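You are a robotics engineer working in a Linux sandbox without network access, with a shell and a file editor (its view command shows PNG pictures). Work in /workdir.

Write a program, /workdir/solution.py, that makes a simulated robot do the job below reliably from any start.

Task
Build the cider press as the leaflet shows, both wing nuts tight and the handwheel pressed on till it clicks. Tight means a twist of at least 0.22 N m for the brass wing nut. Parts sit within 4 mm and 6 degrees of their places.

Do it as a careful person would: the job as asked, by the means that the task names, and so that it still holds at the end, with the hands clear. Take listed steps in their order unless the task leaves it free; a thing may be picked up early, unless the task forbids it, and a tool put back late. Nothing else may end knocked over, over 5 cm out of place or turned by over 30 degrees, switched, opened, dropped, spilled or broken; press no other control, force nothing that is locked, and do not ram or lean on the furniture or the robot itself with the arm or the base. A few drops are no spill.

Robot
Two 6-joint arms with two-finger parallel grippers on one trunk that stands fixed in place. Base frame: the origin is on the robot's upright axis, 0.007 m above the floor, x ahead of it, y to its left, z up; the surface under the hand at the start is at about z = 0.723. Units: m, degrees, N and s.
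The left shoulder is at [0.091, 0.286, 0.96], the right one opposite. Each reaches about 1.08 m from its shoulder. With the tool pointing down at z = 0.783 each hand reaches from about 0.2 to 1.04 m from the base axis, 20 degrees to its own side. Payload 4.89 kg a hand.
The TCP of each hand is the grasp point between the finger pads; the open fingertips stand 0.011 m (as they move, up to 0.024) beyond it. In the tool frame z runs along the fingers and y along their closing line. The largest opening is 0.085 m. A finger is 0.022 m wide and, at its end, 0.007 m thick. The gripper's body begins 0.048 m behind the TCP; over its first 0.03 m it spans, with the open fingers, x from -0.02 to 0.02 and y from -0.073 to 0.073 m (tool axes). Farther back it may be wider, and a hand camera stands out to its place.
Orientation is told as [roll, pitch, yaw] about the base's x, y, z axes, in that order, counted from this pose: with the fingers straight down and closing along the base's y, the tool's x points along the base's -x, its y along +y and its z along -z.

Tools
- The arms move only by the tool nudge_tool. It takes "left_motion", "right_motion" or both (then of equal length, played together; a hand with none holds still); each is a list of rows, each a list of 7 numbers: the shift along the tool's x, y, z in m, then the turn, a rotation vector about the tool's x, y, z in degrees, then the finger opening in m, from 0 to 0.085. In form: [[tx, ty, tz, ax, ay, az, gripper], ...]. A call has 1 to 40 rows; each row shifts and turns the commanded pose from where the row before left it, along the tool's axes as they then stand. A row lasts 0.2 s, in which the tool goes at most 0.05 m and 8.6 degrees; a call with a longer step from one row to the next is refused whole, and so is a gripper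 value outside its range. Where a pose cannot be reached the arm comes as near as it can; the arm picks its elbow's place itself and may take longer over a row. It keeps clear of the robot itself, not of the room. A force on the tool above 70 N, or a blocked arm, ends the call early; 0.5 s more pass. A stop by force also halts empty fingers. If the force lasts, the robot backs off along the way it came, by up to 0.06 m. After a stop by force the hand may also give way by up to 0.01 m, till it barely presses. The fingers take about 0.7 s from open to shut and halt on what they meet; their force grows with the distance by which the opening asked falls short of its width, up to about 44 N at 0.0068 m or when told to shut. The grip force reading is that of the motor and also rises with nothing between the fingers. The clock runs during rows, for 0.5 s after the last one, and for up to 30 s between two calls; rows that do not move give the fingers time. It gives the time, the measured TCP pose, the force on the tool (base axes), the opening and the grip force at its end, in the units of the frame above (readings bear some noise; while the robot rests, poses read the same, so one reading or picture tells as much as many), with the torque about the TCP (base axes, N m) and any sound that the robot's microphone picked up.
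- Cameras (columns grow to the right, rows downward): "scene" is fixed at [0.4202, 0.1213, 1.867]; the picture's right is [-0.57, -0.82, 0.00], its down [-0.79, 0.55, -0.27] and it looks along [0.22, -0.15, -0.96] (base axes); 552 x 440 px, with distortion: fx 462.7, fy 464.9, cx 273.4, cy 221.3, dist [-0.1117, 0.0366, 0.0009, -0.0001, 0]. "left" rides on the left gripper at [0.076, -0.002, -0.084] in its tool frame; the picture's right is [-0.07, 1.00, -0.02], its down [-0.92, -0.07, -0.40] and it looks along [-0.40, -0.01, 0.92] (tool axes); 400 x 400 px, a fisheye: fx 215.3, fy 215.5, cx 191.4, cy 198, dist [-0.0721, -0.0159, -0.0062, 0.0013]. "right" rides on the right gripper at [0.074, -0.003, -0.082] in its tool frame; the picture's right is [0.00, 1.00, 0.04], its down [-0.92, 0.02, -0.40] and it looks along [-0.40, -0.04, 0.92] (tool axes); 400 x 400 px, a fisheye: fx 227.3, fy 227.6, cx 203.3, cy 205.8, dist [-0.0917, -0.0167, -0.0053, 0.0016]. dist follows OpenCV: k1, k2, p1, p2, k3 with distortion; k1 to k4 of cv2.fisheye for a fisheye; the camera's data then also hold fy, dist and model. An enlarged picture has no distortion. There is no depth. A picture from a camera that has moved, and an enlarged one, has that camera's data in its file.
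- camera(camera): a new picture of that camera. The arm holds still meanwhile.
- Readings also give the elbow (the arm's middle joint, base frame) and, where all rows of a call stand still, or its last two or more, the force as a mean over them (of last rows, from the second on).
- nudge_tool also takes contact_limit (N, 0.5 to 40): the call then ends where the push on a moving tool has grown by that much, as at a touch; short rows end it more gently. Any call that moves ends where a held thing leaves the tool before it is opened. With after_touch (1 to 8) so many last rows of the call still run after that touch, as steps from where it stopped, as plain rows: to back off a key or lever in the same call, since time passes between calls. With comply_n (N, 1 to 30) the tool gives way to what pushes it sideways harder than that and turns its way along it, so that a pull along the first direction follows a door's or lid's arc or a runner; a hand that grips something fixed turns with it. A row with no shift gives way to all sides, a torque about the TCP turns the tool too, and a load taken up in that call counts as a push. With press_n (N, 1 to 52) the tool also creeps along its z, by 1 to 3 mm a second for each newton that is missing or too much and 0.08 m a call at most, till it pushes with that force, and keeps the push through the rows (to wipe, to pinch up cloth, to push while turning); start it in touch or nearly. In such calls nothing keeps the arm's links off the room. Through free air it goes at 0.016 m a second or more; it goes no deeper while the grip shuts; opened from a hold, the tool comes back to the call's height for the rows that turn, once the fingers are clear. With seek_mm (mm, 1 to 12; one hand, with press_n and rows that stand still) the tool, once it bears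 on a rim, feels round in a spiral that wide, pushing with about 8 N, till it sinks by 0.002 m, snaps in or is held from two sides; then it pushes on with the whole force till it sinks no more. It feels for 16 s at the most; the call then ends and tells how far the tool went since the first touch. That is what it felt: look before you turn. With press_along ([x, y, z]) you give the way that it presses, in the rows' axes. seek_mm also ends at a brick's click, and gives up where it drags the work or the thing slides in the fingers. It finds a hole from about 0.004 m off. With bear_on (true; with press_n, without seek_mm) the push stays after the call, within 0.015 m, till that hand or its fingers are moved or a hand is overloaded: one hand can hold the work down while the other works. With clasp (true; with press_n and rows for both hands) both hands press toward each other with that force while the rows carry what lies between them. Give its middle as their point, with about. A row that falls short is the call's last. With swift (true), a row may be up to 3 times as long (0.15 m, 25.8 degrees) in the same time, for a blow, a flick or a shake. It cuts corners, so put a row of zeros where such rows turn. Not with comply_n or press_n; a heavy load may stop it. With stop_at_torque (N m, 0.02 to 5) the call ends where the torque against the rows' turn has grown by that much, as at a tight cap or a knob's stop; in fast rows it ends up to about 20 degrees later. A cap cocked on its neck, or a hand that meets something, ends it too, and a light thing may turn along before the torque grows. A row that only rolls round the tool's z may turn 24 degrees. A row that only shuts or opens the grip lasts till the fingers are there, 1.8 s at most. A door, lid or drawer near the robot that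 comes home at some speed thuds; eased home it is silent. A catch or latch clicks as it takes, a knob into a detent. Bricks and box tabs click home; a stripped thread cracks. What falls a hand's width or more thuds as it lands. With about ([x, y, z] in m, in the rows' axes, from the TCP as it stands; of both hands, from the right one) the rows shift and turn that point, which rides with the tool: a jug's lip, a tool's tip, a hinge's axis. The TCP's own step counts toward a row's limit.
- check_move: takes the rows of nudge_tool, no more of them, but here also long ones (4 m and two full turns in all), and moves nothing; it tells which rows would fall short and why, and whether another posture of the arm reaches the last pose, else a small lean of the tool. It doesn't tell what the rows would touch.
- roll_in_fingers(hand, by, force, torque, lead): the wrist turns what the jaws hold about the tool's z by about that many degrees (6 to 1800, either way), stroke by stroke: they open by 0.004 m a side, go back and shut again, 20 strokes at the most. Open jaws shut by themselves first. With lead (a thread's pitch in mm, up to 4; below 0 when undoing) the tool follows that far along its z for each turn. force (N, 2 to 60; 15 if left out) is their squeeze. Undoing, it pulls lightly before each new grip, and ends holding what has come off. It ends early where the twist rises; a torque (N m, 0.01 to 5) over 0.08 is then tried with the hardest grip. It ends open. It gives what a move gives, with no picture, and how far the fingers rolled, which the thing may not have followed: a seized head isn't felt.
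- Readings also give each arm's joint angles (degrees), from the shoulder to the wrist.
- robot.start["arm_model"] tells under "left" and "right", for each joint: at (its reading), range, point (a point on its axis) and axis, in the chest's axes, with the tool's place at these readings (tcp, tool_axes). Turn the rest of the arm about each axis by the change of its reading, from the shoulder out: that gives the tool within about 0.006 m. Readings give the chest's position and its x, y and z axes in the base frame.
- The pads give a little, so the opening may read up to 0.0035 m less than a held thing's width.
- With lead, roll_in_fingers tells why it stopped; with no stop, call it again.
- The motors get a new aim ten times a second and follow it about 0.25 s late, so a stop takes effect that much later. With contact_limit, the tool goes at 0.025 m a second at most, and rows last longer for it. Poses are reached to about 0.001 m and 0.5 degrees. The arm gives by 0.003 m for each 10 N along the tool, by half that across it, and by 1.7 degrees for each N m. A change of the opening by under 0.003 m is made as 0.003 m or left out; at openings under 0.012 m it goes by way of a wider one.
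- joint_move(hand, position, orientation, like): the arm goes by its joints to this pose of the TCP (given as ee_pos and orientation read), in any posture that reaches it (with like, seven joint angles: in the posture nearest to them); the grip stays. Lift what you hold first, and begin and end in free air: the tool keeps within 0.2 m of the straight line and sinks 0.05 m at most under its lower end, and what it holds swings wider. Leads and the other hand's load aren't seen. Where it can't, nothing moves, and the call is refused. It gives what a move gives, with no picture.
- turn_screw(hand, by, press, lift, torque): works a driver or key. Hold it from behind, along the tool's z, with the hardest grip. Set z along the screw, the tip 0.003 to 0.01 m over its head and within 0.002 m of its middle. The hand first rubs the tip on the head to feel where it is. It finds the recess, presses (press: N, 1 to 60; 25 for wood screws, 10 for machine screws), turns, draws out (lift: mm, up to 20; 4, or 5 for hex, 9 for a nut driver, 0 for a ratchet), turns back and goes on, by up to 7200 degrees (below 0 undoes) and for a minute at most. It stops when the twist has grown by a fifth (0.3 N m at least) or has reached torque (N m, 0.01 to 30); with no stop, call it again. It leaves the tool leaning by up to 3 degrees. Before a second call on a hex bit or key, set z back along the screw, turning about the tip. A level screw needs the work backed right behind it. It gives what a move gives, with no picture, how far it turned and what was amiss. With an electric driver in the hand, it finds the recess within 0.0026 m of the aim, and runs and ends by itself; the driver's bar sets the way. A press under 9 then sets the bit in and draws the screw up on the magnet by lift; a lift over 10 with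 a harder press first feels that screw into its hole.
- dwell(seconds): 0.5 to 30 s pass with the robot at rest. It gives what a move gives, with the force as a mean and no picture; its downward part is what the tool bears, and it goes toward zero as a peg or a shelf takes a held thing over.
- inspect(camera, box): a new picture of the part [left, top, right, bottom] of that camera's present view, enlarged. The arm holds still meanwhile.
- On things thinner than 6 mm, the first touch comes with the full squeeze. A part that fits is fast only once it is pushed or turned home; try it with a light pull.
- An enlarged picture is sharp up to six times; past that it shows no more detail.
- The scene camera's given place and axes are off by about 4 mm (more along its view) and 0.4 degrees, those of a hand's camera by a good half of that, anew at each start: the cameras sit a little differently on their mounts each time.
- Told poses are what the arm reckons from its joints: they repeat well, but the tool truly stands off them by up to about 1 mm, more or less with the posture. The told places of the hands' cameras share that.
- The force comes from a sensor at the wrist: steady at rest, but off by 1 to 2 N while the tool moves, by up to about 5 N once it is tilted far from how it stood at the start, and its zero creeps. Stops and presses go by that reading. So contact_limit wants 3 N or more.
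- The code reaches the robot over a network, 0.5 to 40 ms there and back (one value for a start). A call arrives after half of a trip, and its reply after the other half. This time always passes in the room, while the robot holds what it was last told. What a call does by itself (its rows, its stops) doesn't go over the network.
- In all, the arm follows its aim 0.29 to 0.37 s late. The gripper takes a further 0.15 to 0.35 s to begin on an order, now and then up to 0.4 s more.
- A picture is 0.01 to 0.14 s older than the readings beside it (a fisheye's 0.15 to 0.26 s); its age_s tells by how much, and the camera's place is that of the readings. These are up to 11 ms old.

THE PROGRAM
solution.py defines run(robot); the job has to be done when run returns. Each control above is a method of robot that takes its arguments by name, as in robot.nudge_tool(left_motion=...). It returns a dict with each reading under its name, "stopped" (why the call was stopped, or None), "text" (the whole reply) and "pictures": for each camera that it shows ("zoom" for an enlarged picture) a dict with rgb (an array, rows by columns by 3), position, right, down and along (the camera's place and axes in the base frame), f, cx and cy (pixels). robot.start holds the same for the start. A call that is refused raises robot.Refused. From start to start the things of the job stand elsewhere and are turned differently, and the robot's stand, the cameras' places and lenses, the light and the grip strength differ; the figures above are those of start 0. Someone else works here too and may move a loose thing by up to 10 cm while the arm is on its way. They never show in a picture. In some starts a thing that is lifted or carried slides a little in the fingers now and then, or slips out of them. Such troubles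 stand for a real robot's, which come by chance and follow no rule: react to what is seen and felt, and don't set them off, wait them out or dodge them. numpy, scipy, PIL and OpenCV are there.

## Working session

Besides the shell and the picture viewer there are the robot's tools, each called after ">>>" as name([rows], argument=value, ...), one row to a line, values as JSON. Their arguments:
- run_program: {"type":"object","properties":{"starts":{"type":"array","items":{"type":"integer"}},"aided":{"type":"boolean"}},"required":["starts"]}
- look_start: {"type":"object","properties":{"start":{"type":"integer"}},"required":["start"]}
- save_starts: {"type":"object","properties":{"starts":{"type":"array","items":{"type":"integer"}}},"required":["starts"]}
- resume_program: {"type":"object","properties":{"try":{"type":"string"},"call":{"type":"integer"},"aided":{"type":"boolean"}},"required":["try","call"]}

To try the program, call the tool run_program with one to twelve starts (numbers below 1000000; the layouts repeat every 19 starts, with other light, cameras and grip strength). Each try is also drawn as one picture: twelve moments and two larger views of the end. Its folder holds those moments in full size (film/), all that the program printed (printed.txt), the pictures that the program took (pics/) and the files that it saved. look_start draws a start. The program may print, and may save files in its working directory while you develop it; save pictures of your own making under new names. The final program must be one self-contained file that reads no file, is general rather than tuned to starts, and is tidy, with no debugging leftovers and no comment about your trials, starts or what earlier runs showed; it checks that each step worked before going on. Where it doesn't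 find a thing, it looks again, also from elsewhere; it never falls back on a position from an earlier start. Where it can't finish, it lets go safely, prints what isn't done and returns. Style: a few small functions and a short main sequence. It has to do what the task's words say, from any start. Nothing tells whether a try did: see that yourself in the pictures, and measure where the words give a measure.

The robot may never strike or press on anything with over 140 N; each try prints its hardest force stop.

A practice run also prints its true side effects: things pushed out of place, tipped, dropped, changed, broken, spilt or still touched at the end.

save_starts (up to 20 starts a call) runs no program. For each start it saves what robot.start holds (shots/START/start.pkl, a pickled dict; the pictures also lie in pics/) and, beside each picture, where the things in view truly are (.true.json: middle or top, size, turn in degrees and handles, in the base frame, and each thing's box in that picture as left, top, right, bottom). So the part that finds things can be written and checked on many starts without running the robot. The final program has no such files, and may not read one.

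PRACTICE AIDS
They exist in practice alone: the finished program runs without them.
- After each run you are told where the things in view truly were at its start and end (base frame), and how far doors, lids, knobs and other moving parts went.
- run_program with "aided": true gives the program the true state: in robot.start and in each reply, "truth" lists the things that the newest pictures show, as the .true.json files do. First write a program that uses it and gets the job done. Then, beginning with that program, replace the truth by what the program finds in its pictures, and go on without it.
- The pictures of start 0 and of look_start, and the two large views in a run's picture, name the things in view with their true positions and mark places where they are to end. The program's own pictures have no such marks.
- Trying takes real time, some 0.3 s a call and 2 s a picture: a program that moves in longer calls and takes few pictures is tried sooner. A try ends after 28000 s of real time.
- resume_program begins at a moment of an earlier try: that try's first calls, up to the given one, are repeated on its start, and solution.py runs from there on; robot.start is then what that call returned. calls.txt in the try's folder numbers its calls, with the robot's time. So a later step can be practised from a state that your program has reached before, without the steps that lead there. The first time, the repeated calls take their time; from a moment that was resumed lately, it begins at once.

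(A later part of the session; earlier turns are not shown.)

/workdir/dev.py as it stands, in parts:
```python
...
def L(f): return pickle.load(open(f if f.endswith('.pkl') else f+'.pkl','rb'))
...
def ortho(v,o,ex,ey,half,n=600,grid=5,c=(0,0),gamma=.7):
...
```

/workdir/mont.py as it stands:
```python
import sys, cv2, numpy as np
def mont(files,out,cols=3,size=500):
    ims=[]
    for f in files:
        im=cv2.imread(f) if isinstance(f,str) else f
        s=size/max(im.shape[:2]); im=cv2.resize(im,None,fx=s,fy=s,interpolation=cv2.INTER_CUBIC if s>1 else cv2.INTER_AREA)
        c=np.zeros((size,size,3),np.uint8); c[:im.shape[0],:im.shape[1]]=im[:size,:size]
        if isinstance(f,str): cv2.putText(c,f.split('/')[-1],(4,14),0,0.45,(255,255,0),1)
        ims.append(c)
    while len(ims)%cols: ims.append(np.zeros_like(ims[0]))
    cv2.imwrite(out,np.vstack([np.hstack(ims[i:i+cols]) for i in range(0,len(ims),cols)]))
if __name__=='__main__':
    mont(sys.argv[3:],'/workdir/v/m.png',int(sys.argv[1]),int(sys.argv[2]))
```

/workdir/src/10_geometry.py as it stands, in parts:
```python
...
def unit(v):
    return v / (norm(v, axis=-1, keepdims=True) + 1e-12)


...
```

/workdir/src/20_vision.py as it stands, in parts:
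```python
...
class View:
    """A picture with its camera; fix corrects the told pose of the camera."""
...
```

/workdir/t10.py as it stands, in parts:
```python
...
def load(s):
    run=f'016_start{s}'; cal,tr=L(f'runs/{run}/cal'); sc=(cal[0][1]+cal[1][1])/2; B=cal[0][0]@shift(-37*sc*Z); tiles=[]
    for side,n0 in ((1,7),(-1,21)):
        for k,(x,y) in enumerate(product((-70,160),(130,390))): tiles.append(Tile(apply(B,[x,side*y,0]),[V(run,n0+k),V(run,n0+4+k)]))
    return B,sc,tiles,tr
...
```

```bash
cd /workdir && cat dev.py dbg.py ec.py e7.py cal7.py
```

```text
import glob, pickle, sys
for _f in sorted(glob.glob('/workdir/src/[0-8]*.py')): exec(compile(open(_f).read(),_f,'exec'))
np.set_printoptions(precision=2,suppress=True,linewidth=170)
def L(f): return pickle.load(open(f if f.endswith('.pkl') else f+'.pkl','rb'))
def draw(v,outlines,k=2,gamma=1,cols=((255,0,255),(255,255,0),(0,255,0),(0,0,255))):
    im=cv2.resize((255*(np.asarray(v.lens['rgb'])/255)**gamma).astype(np.uint8)[:,:,::-1],None,fx=k,fy=k,interpolation=cv2.INTER_CUBIC)
    if isinstance(outlines,np.ndarray): outlines=[outlines]
    for i,E in enumerate(outlines):
        for u,w in np.clip(v.project(E[:,:3]),-5000,5000): cv2.circle(im,(int(((u+.5)*k-.5)*16),int(((w+.5)*k-.5)*16)),16,cols[i%len(cols)],-1,cv2.LINE_AA,4)
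    return im
from mont import mont
def V(run,n):
    d=glob.glob(f'/workdir/runs/{run}*')[0] if not run[-1].isdigit() or '_' not in run else f'/workdir/runs/{run}'
    return View(*L(d+'/v%03d'%n))
def sheet(run,ns,cols=5,size=380):
    ims=[]
    for n in ns:
        im=np.asarray(V(run,n).lens['rgb'])[:,:,::-1].copy(); cv2.putText(im,str(n),(4,16),0,.6,(255,255,0),2); ims.append(im)
    mont(ims,'/workdir/v/m.png',cols,size)
def vray(v,u,w): return unit(v.pose[:3,:3]@[(u-v.lens['cx'])/v.lens['f'],(w-v.lens['cy'])/v.lens['f'],1])
def tri(obs):
    A=np.zeros((3,3));b=np.zeros(3)
    for v,u,w in obs:
        d=vray(v,u,w); M=np.eye(3)-np.outer(d,d); A+=M; b+=M@v.eye
    return np.linalg.solve(A,b)
def onz(v,u,w,z): d=vray(v,u,w); return v.eye+d*(z-v.eye[2])/d[2]
def ortho(v,o,ex,ey,half,n=600,grid=5,c=(0,0),gamma=.7):
    a=(np.arange(n)+.5)/n*2*half-half; U,W=np.meshgrid(a+c[0],-a+c[1])
    im=cv2.remap((255*(np.asarray(v.lens['rgb'])/255)**gamma).astype(np.uint8)[:,:,::-1].copy(),v.project(o+U[...,None]*ex+W[...,None]*ey).astype(np.float32),None,cv2.INTER_CUBIC)
    if not grid: return im
    ov=im.copy(); ks=range(-60,61); q=lambda k:(int(round((k*grid-c[0]+half)/2/half*n-.5)),int(round((c[1]-k*grid+half)/2/half*n-.5)))
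    for k in ks: cv2.line(ov,(q(k)[0],0),(q(k)[0],n),(255,255,0),1); cv2.line(ov,(0,q(k)[1]),(n,q(k)[1]),(255,255,0),1)
    im=cv2.addWeighted(im,.75,ov,.25,0)
    for k in ks: cv2.putText(im,'%g'%(k*grid),(q(k)[0]-8,10),0,.35,(255,255,255),1); cv2.putText(im,'%g'%(k*grid),(0,q(k)[1]+3),0,.35,(255,255,255),1)
    return im
import pickle, time
_n=[0]; _zoom=zoom
def zoom(robot,camera,lens,pose,fix,points,margin):
    v=_zoom(robot,camera,lens,pose,fix,points,margin); _n[0]+=1; v.n=_n[0]
    pickle.dump((v.lens,fix),open('v%03d.pkl'%_n[0],'wb')); return v
LOG=open('log.txt','w',buffering=1)
np.set_printoptions(precision=2,suppress=True,linewidth=200)
def log(*a): print(*a,file=LOG)
def show(arm,tag=''):
    l=arm.reply; log(tag,'t',l['t'],arm.at[:3,3],l[arm.name+'_orientation'],'F',arm.force,'T',arm.torque,'w',round(arm.width,1),l[arm.name+'_finger_force'],(l['stopped'] or '')[11:90],{k:v for k,v in l.items() if not k.startswith(('left_','right_','chest','left joints','right joints','stopped')) and k not in ('text','t','stopped','pictures','truth','arm_model') and 'stopped' not in k} or '')
def truth(rep,name,near=None):
    ts=[t for t in rep.get('truth',[]) if name in t['name']]
    if near is not None: ts=sorted(ts,key=lambda t:norm(np.array(t['centre'])*1000-near))[:1]
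    return [(t['centre'],t['yaw'],t['tilt']) for t in ts]
def box_outline(half,eye,spacing=4):
    out=[]
    for k in range(3):
        i,j=(k+1)%3,(k+2)%3
        for a,b in product((-1,1),repeat=2):
            if a*eye[i]>half[i] or b*eye[j]>half[j]:
                c=np.zeros(3); c[i]=a*half[i]; c[j]=b*half[j]; d=np.eye(3)[k]*half[k]
                out.append(line(c-d,c+d,6 if half[k]<8 else 10))
    return np.vstack(out)
def resumed(robot):
    arms=[]
    for n,(ring,scale,fix,mount,lens) in zip(('left','right'),CAL):
        robot.start.setdefault('pictures',{})[n]=dict(lens,rgb=np.zeros((400,400,3)))
        a=Arm(robot,n); a.ring,a.scale,a.fix,a.mount=ring,scale,fix,mount; arms.append(a)
    return arms
s=1.022
steel=Shape(s,[Tube(49.3,65.6,13.4,16.1),Tube(62.8,65.6,0,16.1)])
beam=Shape(s,[box((-123.5,123.5),(-13.3,13.3),(31.2,45.7)),Tube(0,44,0,8)],[moved(shift(x*X),circle(4.5,45.7,14)) for x in (-109.5,109.5)],[Tube(0,13,45.7,55),Tube(0,7.5,70,77),Tube(0,4,77,88),Tube(0,5.5,8,70)])
base=Shape(s,[Tube(0,r,a,b,y) for y in (-109.5,109.5) for r,a,b in ((7,30,157),(4,157,183))],[moved(shift(37*Z),RING)],[Tube(0,82,0,18)])
wing=[(8.5,3),(15,5.6),(20,15.3),(18,21),(11.5,20.3),(6.3,11)]
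nut=Shape(s,[Tube(4,9,0,11),Slab(wing,(-2,2)),Slab([(-x,z) for x,z in wing[::-1]],(-2,2))])
wheel=Shape(s,[Tube(22,27.5,14,25),Tube(0,22,14,20),Tube(0,6.8,20,24),Tube(0,12,0,14)])
hoop=Shape(s,[Tube(68,70.4,0,32.4)])
def travel(a,g,h=1000):
    up=lambda p:a.drawn_in(shift(max(0,h-p[2,3])*Z)@p); a.move(up(a.aim),up(g),g,rest=2)
def watch(a,B): travel(a,a.viewpoint(apply(B,[0,0,100]),400,60),1050)
def over(v,things,others,name):
    im=cv2.resize(np.asarray(v.lens['rgb'])[:,:,::-1],None,fx=2,fy=2,interpolation=cv2.INTER_CUBIC)
    for i,t in enumerate(things):
        for u,w in np.clip(v.project(t.outline(v,[o for o in things+others if o is not t])[:,:3]),-5000,5000): cv2.circle(im,(int((2*u+.5)*16),int((2*w+.5)*16)),20,((255,0,255),(255,255,0))[i>0],-1,cv2.LINE_AA,4)
    cv2.imwrite(name+'.png',im)
def measure(a,o,shape,H,fixed,others,spread,name,margin=10):
    held=shape.at(a.at@H); hd=hand(round(a.width)).at(a.at); oh=hand(round(o.width)).at(o.at)
    vs=[b.look(held.cloud,margin) for b in (a,o)]
    errs=[register(v,fixed,[held,hd,oh]+others) for v in vs]; log('reg',errs)
    tool=shift(errs[0])@a.at
    held=shape.at(tool@H).refined(vs,spread,(3,2,1),fixed+[hd,oh],tool); log('inhand',untwist(tool@np.eye(4))[:0],untwist(inv(tool)@held.pose@inv(H)),held.support)
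    for i,v in enumerate(vs): over(v,[held]+fixed,[hd,oh]+others,name+'%d'%i)
    return errs[0],inv(tool)@held.pose
def peck(a,goal,H,err,hover,ok,n=8,limit=5,yaw=0):
    for k in range(n):
        d=0.55*k**.5*polar(137.5*k); g=shift(d-err)@goal@inv(H)
        a.move(shift(hover*Z)@g,pace=8,rest=2); a.move(shift(hover*Z)@g)
        a.move(shift(-8*Z)@g,contact_limit=limit,pace=2); rel=untwist(inv(goal)@shift(err)@a.at@H); show(a,'peck'); log('   rel',rel)
        if rel[2]<ok: return True
        a.move(shift(3*Z)@a.aim)
def run(robot):
    arms=[Arm(robot,n) for n in ('left','right')]
    park=lambda a:a.move(shift([520,a.side*480,1100])@DOWN)
    for a in arms: park(a)
    near=green_disc([View(p) for p in robot.start['pictures'].values()],ground(np.array([800,50,778]),[300,500],3))
    for a in arms:
        a.ring,a.scale=survey_ring(a,near,360); log(untwist(a.ring),a.scale,untwist(a.fix))
        B=a.ring@shift(-37*a.scale*Z)
        for aside in (14,-14):
            a.move(a.viewpoint(apply(B,[40,a.side*250,0]),450,12,aside*a.side),rest=2); show(a)
            for x,y in product((-70,160),(130,390)):
                a.look(apply(B,ground(np.array([x,a.side*y,0]),[125,140],10).reshape(-1,3)))
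        park(a)
    pickle.dump(([(a.ring,a.scale) for a in arms],robot.camera(camera='scene')['truth']),open('cal.pkl','wb'))
import base64
CAL=pickle.loads(base64.b64decode(b'gASVDwgAAAAAAABdlCgojBZudW1weS5fY29yZS5tdWx0aWFycmF5lIwMX3JlY29uc3RydWN0lJOUjAVudW1weZSMB25kYXJyYXmUk5RLAIWUQwFilIeUUpQoSwFLBEsEhpRoBIwFZHR5cGWUk5SMAmY4lImIh5RSlChLA4wBPJROTk5K/////0r/////SwB0lGKJQ4D/FtMwh/3vPyjl/aFfJ5k/AAAAAAAAAABHbM5evfeGQCjl/aFfJ5m//xbTMIf97z8AAAAAAAAAABxsv+RNnS7AAAAAAAAAAAAAAAAAAAAAAAAAAAAAAPA/GF6QepYdiEAAAAAAAAAAAAAAAAAAAAAAAAAAAAAAAAAAAAAAAADwP5R0lGJoAYwGc2NhbGFylJOUaA2MAmY4lImIh5RSlChLA2gRTk5OSv////9K/////0sAdJRiQwhuCmh1KmLwP5SGlFKUaANoBksAhZRoCIeUUpQoSwFLBEsEhpRoEIlDgKAlirzi/+8/hBi0xGjfOD9sV8y3EpV1v6B9fQmYm+C/5m2nG/w2Or9DnU7/7//vPzvsteCd1W+/BJdreUCT9D9w7VYFfJN1P0e5NVHs2W8/lW1oDdP/7z97jZ1bw5kQQAAAAAAAAAAAAAAAAAAAAAAAAAAAAAAAAAAAAAAAAPA/lHSUYmgDaAZLAIWUaAiHlFKUKEsBSwRLBIaUaBCJQ4CBj+ZpDU+xvxJ4o8v3Tu2/h4TsExJT2b/AU17J2ClTQCiuerLy6u8/yjtgUuBLsr/VYZ5Eh350vwBSx/xWvuW/cQ7JWz1EmL/zul/180fZv+4EldJFY+0/AJwse03VVMAAAAAAAAAAAAAAAAAAAAAAAAAAAAAAAAAAAAAAAADwP5R0lGJ9lCiMCHBvc2l0aW9ulGgDaAZLAIWUaAiHlFKUKEsBSwOFlGgQiUMYWYY41sVt4j/7OnDOiNLaPwK8BRIUP/I/lHSUYowFcmlnaHSUaANoBksAhZRoCIeUUpQoSwFLA4WUaBCJQxh24JwRpb2xPyegibDh6e8//mX35GGhlj+UdJRijARkb3dulGgDaAZLAIWUaAiHlFKUKEsBSwOFlGgQiUMYDJOpglFJ7T9uNIC3QIKyv0+vlGWIY9k/lHSUYowFYWxvbmeUaANoBksAhZRoCIeUUpQoSwFLA4WUaBCJQxjo2az6XG3ZP588LNSa5n2/IEHxY8xd7b+UdJRijAFmlEdAaumZmZmZmowCY3iUR0Bn7MzMzMzNjAJjeZRHQGjAAAAAAACMAmZ5lEdAavAAAAAAAIwEZGlzdJRoA2gGSwCFlGgIh5RSlChLAUsEhZRoEIlDIEymCkYldbK/uY0G8BZIkL8TYcPTK2V5v5T2Bl+YTFU/lHSUYowFbW9kZWyUjAdmaXNoZXlllIwFYWdlX3OURz/JN0vGp++ejANyZ2KUaANoBksAhZRoCIeUUpQoSwFNkAFNkAFLAIeUaBmJQwCUdJRidXSUKGgDaAZLAIWUaAiHlFKUKEsBSwRLBIaUaBCJQ4DmsQ7ri/3vP7OJo3BHD5k/AAAAAAAAAAA1vCmkI/CGQLOJo3BHD5m/5rEO64v97z8AAAAAAAAAAGk4YekkAyvAAAAAAAAAAAAAAAAAAAAAAAAAAAAAAPA/26OBGNApiEAAAAAAAAAAAAAAAAAAAAAAAAAAAAAAAAAAAAAAAADwP5R0lGJoFmgZQwjdI8o2tFDwP5SGlFKUaANoBksAhZRoCIeUUpQoSwFLBEsEhpRoEIlDgLL07qP//+8/oniKKgdkQD/hNetTAvYzv30WzzL89PY/nHIIQlNnQL9Uf8j8/f/vPy+Ie3wtKlW/NMOqzOlEzL/Tnz/TKeszP0kL5vbQKlU/6nwmJ/7/7z+nu9ccmhIDwAAAAAAAAAAAAAAAAAAAAAAAAAAAAAAAAAAAAAAAAPA/lHSUYmgDaAZLAIWUaAiHlFKUKEsBSwRLBIaUaBCJQ4BDqVxPMV1hP3f6Tu6oUe2/qHJdbqSk2b9wZmZmZoZSQOhAL6Ca+e8/b0QDH3oskj8eQoKAihKivwAzMzMzMwvA5U0nCvwypD+P7a+DSp7ZvxPRjKEbTO0/CAAAAACAVMAAAAAAAAAAAAAAAAAAAAAAAAAAAAAAAAAAAAAAAADwP5R0lGJ9lCiMCHBvc2l0aW9ulGgDaAZLAIWUaAiHlFKUKEsBSwOFlGgQiUMYGsBbIEH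x4z8Cmggbnl7Rv5m7lpAPevE/lHSUYowFcmlnaHSUaANoBksAhZRoCIeUUpQoSwFLA4WUaBCJQxgVjErqBDRhv9GRXP5D+u8/001iEFg5pL+UdJRijARkb3dulGgDaAZLAIWUaAiHlFKUKEsBSwOFlGgQiUMY4QuTqYJR7T9yio7k8h+SP+auJeSDntk/lHSUYowFYWxvbmeUaANoBksAhZRoCIeUUpQoSwFLA4WUaBCJQxj3deCcEaXZP1D8GHPXEqK/lPYGX5hM7b+UdJRiaEdHQGxpmZmZmZqMAmN4lEdAaWmZmZmZmowCY3mUR0BpuZmZmZmajAJmeZRHQGxzMzMzMzOMBGRpc3SUaANoBksAhZRoCIeUUpQoSwFLBIWUaBCJQyAoDwu1pnm3v9JvXwfOGZG/oWez6nO1db8tQxzr4jZaP5R0lGKMBW1vZGVslIwHZmlzaGV5ZZSMBWFnZV9zlEc/y0OVgQYk3WhVaANoBksAhZRoCIeUUpQoSwFNkAFNkAFLAIeUaBmJaFp0lGJ1dJRlLg=='))
```

```bash
cd /workdir && cat e6.py t10.py t9.py last.py; ls runs shots
```

```text
def run(robot):
    l,r=resumed(robot); B=r.ring@shift(-37*s*Z); watch(l,B)
    P=shift([894.05,-9.56,734.82])@turn(-84.36*Z)
    G=shift(52*s*Z)@turn(20*Y)@turn(180*Z)@DOWN
    r.opening=45; travel(r,shift(60*Z)@P@G); show(r); r.move(P@G,contact_limit=6); r.grip(0); show(r,'grip'); H=inv(r.at)@P
    goal=B@shift((157-31.2)*s*Z)@turn(-90*Z)
    travel(r,shift(36*Z)@goal@inv(H),985); show(r,'hover')
    fixed=[base.at(B)]
    err,H=measure(r,l,beam,H,fixed,[],[3,.5,3,.3,3,.3],'b')
    if not peck(r,goal,H,err,30,3): return
    r.grip(45); r.move(shift(100*Z)@r.aim); r.opening=85; watch(r,B); r.aim=r.at
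    log(truth(robot.camera(camera='left'),'beam'))
    fixed.append(beam.at(goal))
    P=shift([608.5,250.5,723])@turn(62*Z); G=shift((12+24)*Z)@DOWN
    l.opening=16; travel(l,shift(50*Z)@P@G); n=nut.at(P); n=n.refined([l.look(n.cloud)],[3,3,0,0,0,10],(3,2,1),[hand(16).at(l.at)]); log('nut',untwist(n.pose),n.support); P=n.pose
    l.move(P@G,contact_limit=5); show(l,'down'); l.grip(0); show(l,'grip'); H=inv(l.at)@P
    ng=B@shift(np.array([0,109.5,183])*s)@turn(90*Z)
    travel(l,shift(8*Z)@ng@inv(H),1020); show(l,'hover')
    err,H=measure(l,r,nut,H,fixed,[],[3,.5,3,1,5,5],'n',30)
    peck(l,ng,H,err,4,9); r.look(apply(ng,nut.points),12)
    ng=B@shift(np.array([0,109.5,176])*s)
    def roll(by,step,**o):
        n=int(np.ceil(abs(by)/step)); return l.play([l.aim@turn(by*i/n*Z) for i in range(1,n+1)],**o)
    axis=lambda: apply(l.at,30*Z)+0.1*l.force
    l.play([l.aim]*3,press_n=5,comply_n=1.5); show(l,'sink'); log('   rel',untwist(inv(ng)@shift(err)@l.at@H))
    for k in range(18):
        p0=axis(); o=dict(press_n=4,comply_n=1.5) if k<2 else dict(comply_n=1.5) if k<5 else {}
        st=roll(180,10 if k<8 else 5,stop_at_torque=.12,**o); show(l,'turn'); c=(p0+axis())/2; log('    c',c,axis()-p0)
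        if st: break
        z=l.at[2,3]; x=l.at[:3,0]; l.grip(52); roll(-180,22); l.move(frame([*c[:2],z-(0.3 if k>=2 else 0)],-Z,-x)); l.grip(0); show(l,'  regrip')
    r.look(apply(ng,nut.points),12)
    for k in range(14):
        l.play([l.aim@turn(2*Z)]*3); show(l,'step')
        if abs(l.torque[2])>.75: break
    r.look(apply(ng,nut.points),12)
    l.grip(52); l.move(shift(60*Z)@l.aim); l.opening=85; watch(l,B); l.aim=l.at
    P=shift([872.5,-215,734.5]); r.opening=75; G=shift((10+tip_depth(57))*Z)@DOWN; travel(r,shift(70*Z)@P@G)
    w=wheel.at(P); w=w.refined([r.look(w.cloud)],[3,3,0,0,0,0],(3,2,1),[hand(75).at(r.at)]); log('wheel',untwist(w.pose),w.support); P=w.pose
    r.move(P@G,contact_limit=5); r.grip(0); show(r,'grip'); H=inv(r.at)@P
    wg=B@shift((157-31.2+88)*s*Z); travel(r,shift(10*Z)@wg@inv(H),1030)
    err,H=measure(r,l,wheel,H,fixed,[],[3,.5,3,2,5,0],'w',30)
    l.look(apply(wg,[[0,0,-25],[0,0,40]]),12)
    peck(r,wg,H,err,4,9); l.look(apply(wg,[[0,0,-25],[0,0,40]]),12)
    for f in (10,20,30,40,50):
        if f>10 and (shift(err)@r.at@H)[2,3]>wg[2,3]: break
        r.play([r.aim]*6,press_n=f); show(r,'press'); log('   rel',untwist(inv(wg)@shift(err)@r.at@H),r.reply.get('right_mean force'))
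    l.look(apply(wg,[[0,0,-25],[0,0,40]]),12)
    r.move(shift(4*Z)@r.aim,pace=.5,contact_limit=3); show(r,'pull')
    r.grip(75); r.move(shift(60*Z)@r.aim); l.look(apply(wg,[[0,0,-25],[0,0,40]]),12)
from dev import *
import time
def load(s):
    run=f'016_start{s}'; cal,tr=L(f'runs/{run}/cal'); sc=(cal[0][1]+cal[1][1])/2; B=cal[0][0]@shift(-37*sc*Z); tiles=[]
    for side,n0 in ((1,7),(-1,21)):
        for k,(x,y) in enumerate(product((-70,160),(130,390))): tiles.append(Tile(apply(B,[x,side*y,0]),[V(run,n0+k),V(run,n0+4+k)]))
    return B,sc,tiles,tr
if __name__=='__main__':
  for s in map(int,sys.argv[1:]):
    B,sc,tiles,tr=load(s); print('start',s); allp=[]
    for mk,n in ((make_hoop,1),(make_plate,1),(make_stave,12),(make_top_hoop,1),(make_beam,1),(make_nut,2),(make_wheel,1)):
        k=mk(sc); t=time.time(); gs=[g for r in (k.rests[:1] if n==12 else k.rests) for g in guesses(k,r,tiles,4*n+2)]; t1=time.time()
        ps=distinct([in_depth(*g[1:]) for g in gs]); allp+=ps[:n]
        T=np.array([1000*np.array(x['centre']) for x in tr if x['name']==k.name])
        print(' ',k.name[:6],'%.1f %.1f'%(t1-t,time.time()-t1),' '.join('%.2f/%s'%(p.support,'%.0f'%norm(T-p.middle,axis=1).min() if len(T) else str(np.rint(apply(inv(B),p.middle)).astype(int))) for p in ps[:n+2]))
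    pickle.dump([(p.name,p.pose,p.support) for p in allp],open(f'v/found{s}.pkl','wb'))
from dev import *
out=[]
for s in (1,4,5,8,12,13,14,26):
    run=f'016_start{s}'; cal,tr=L(f'runs/{run}/cal'); B=cal[0][0]@shift(-37*cal[0][1]*Z); print(s,untwist(cal[0][0])[[0,1,2,5]],(untwist(cal[1][0])-untwist(cal[0][0]))[[0,1,2,5]],round(cal[0][1],3),round(cal[1][1],3))
    g=apply(B,ground(np.array([70,0,0]),[290,570],1.2)); im=np.zeros(g.shape,np.float32)
    for n in (7,8,9,10,21,22,23,24):
        v=V(run,n); p=v.project(g); m=(v.sample(v.clear,p)>.99)&(((g[...,1]-B[1,3])>0)==(n<20)); im[m]=v.sample(v.rgb,p)[m]
    im=np.ascontiguousarray((255*(im/255)**.8).astype(np.uint8)[::-1,::-1,::-1]); cv2.putText(im,str(s),(4,20),0,.7,(255,255,0),2); out.append(im)
cv2.imwrite('v/m.png',np.vstack([np.hstack(out[i:i+2]) for i in range(0,8,2)]))
print([ (V(run,n).eye-B[:3,3]) for n in (7,11,21,25)])
from dev import *
d=sorted(glob.glob('/workdir/runs/*'))[-1]
a=sys.argv[1:]
if '_' in a[0]: d='/workdir/runs/'+a.pop(0)
cols,size=int(a[0]),int(a[1]); ims=[]
for n in a[2:]:
    try: im=np.asarray(L(d+'/v%03d'%int(n))[0]['rgb'])[:,:,::-1].copy() if n.isdigit() else cv2.imread(d+'/'+n+'.png')
    except Exception: continue
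    if im is not None: cv2.putText(im,n,(4,20),0,.7,(255,255,0),2); ims.append(im)
mont(ims,'/workdir/v/m.png',cols,size)
runs:
002_start0
003_start0
004_start0
005_start0
005_start16
005_start2
005_start7
006_start0
007_start0
008_start0
009_start0
010_start0
011_start0
012_start0
013_start0
014_start0
015_start0
016_start1
016_start12
016_start13
016_start14
016_start26
016_start4
016_start5
016_start8

shots:
0
1
10
11
12
13
14
15
16
17
18
19
2
3
4
5
6
7
8
9
```

View /workdir/start0/pics/000_scene.png

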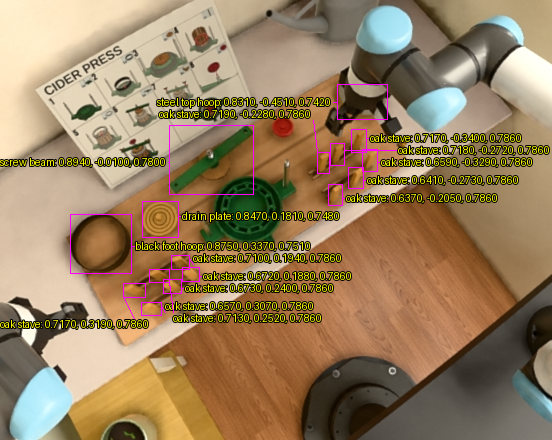

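```bash
cd /workdir && export OMP_NUM_THREADS=1 && python3 t9.py && cp v/m.png v/mos.png && cat mont.py && python3 - <<'E'
from dev import *
T=L('truth'); print(type(T)); 
k=list(T)[0] if isinstance(T,dict) else 0
print(str(T[k])[:600])
E
```

```text
1 [776.91 173.12 774.35  -0.63] [-0.16  0.87 -0.31 -0.32] 1.011 1.011
4 [797.88  31.52 786.42  -5.99] [ 1.01  0.16  2.26 -0.  ] 1.009 1.008
5 [764.63 145.95 777.87   2.51] [ 0.45  0.2  -0.34 -0.06] 1.017 1.018
8 [807.99  86.01 785.05   0.55] [ 0.25  0.99 -0.71  0.04] 1.001 1.001
12 [748.64 -35.22 778.49  -3.68] [ 0.29  0.01 -0.12 -0.06] 1.031 1.032
13 [732.22 116.51 776.72   2.58] [ 0.15 -0.3   0.38 -0.13] 1.009 1.009
14 [839.59 164.02 772.4    5.33] [0.33 0.82 1.47 0.19] 1.005 1.004
26 [854.88  62.27 786.76  -5.58] [ 1.33  0.41  0.66 -0.  ] 0.981 0.982
[array([-69.32, 153.08, 420.12]), array([-41.85, 366.25, 420.44]), array([-118.2 , -179.48,  424.05]), array([ -59.01, -387.  ,  424.11])]
import sys, cv2, numpy as np
def mont(files,out,cols=3,size=500):
    ims=[]
    for f in files:
        im=cv2.imread(f) if isinstance(f,str) else f
        s=size/max(im.shape[:2]); im=cv2.resize(im,None,fx=s,fy=s,interpolation=cv2.INTER_CUBIC if s>1 else cv2.INTER_AREA)
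        c=np.zeros((size,size,3),np.uint8); c[:im.shape[0],:im.shape[1]]=im[:size,:size]
        if isinstance(f,str): cv2.putText(c,f.split('/')[-1],(4,14),0,0.45,(255,255,0),1)
        ims.append(c)
    while len(ims)%cols: ims.append(np.zeros_like(ims[0]))
    cv2.imwrite(out,np.vstack([np.hstack(ims[i:i+cols]) for i in range(0,len(ims),cols)]))
if __name__=='__main__':
    mont(sys.argv[3:],'/workdir/v/m.png',int(sys.argv[1]),int(sys.argv[2]))
<class 'dict'>
{'base': [np.float64(0.737), np.float64(-0.018), 0.734], 'things': [{'name': 'drain plate', 'centre': [0.847, 0.181, 0.748], 'size': [0.092, 0.092, 0.026], 'yaw': -119.0, 'tilt': 0, 'foot_top_z': [0.734, 0.761], 'box': [370, 217, 392, 251]}, {'name': 'black foot hoop', 'centre': [0.875, 0.337, 0.751], 'size': [0.144, 0.144, 0.033], 'yaw': -79.0, 'tilt': 0, 'foot_top_z': [0.734, 0.768], 'box': [387, 216, 416, 267]}, {'name': 'steel top hoop', 'centre': [0.831, -0.451, 0.742], 'size': [0.134, 0.134, 0.017], 'yaw': -153.0, 'tilt': 9, 'foot_top_z': [0.719, 0.765], 'box': [89, 196, 150, 259]}, {'na
```

View /workdir/v/mos.png

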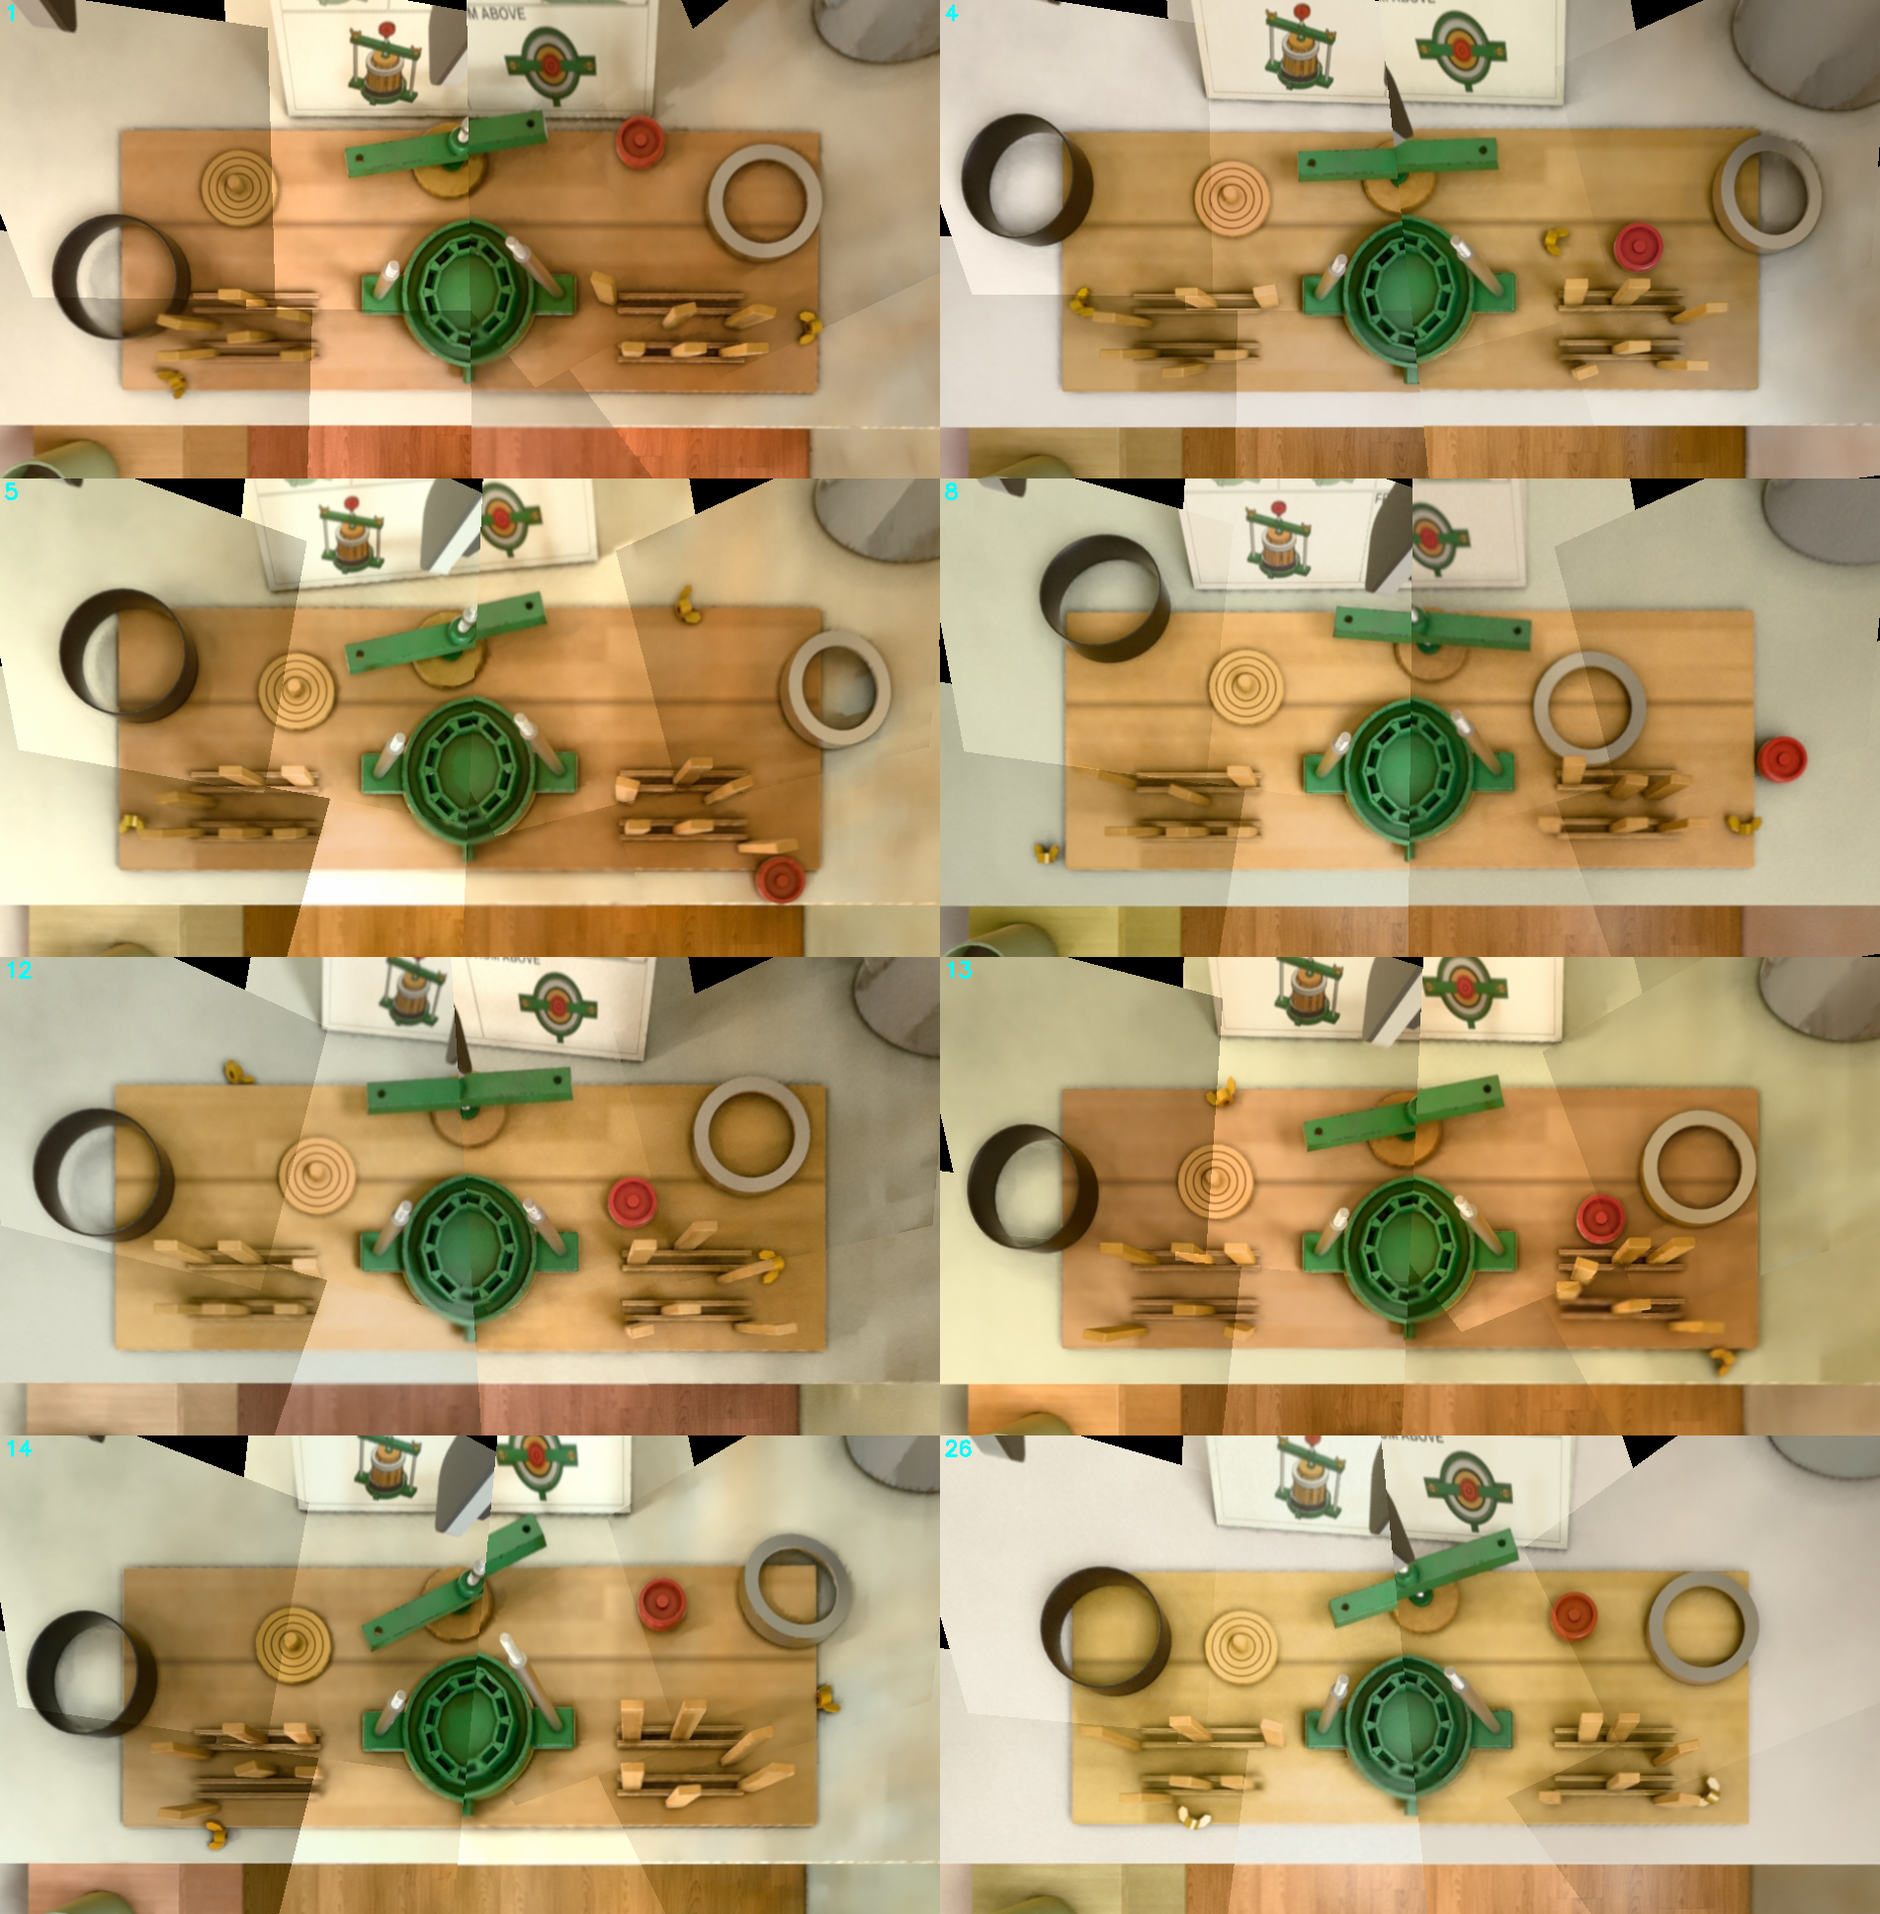

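```bash
cd /workdir && export OMP_NUM_THREADS=1 && python3 - <<'E'
from dev import *
T=L('truth'); ims=[]
for s in range(19):
    st=pickle.load(open(f'shots/{s}/start.pkl','rb'))
    v=View(st['pictures']['scene']); b=np.array(T[s]['base'])*1000
    o=b+[330,0,120]; ex=-Y; ey=unit(np.array([0.6,0,0.8]))
    ims.append(ortho(v,o,ex,ey,230,n=300,grid=0,gamma=1))
mont(ims,'v/m.png',5,300)
E
```

```text
(no output)
```

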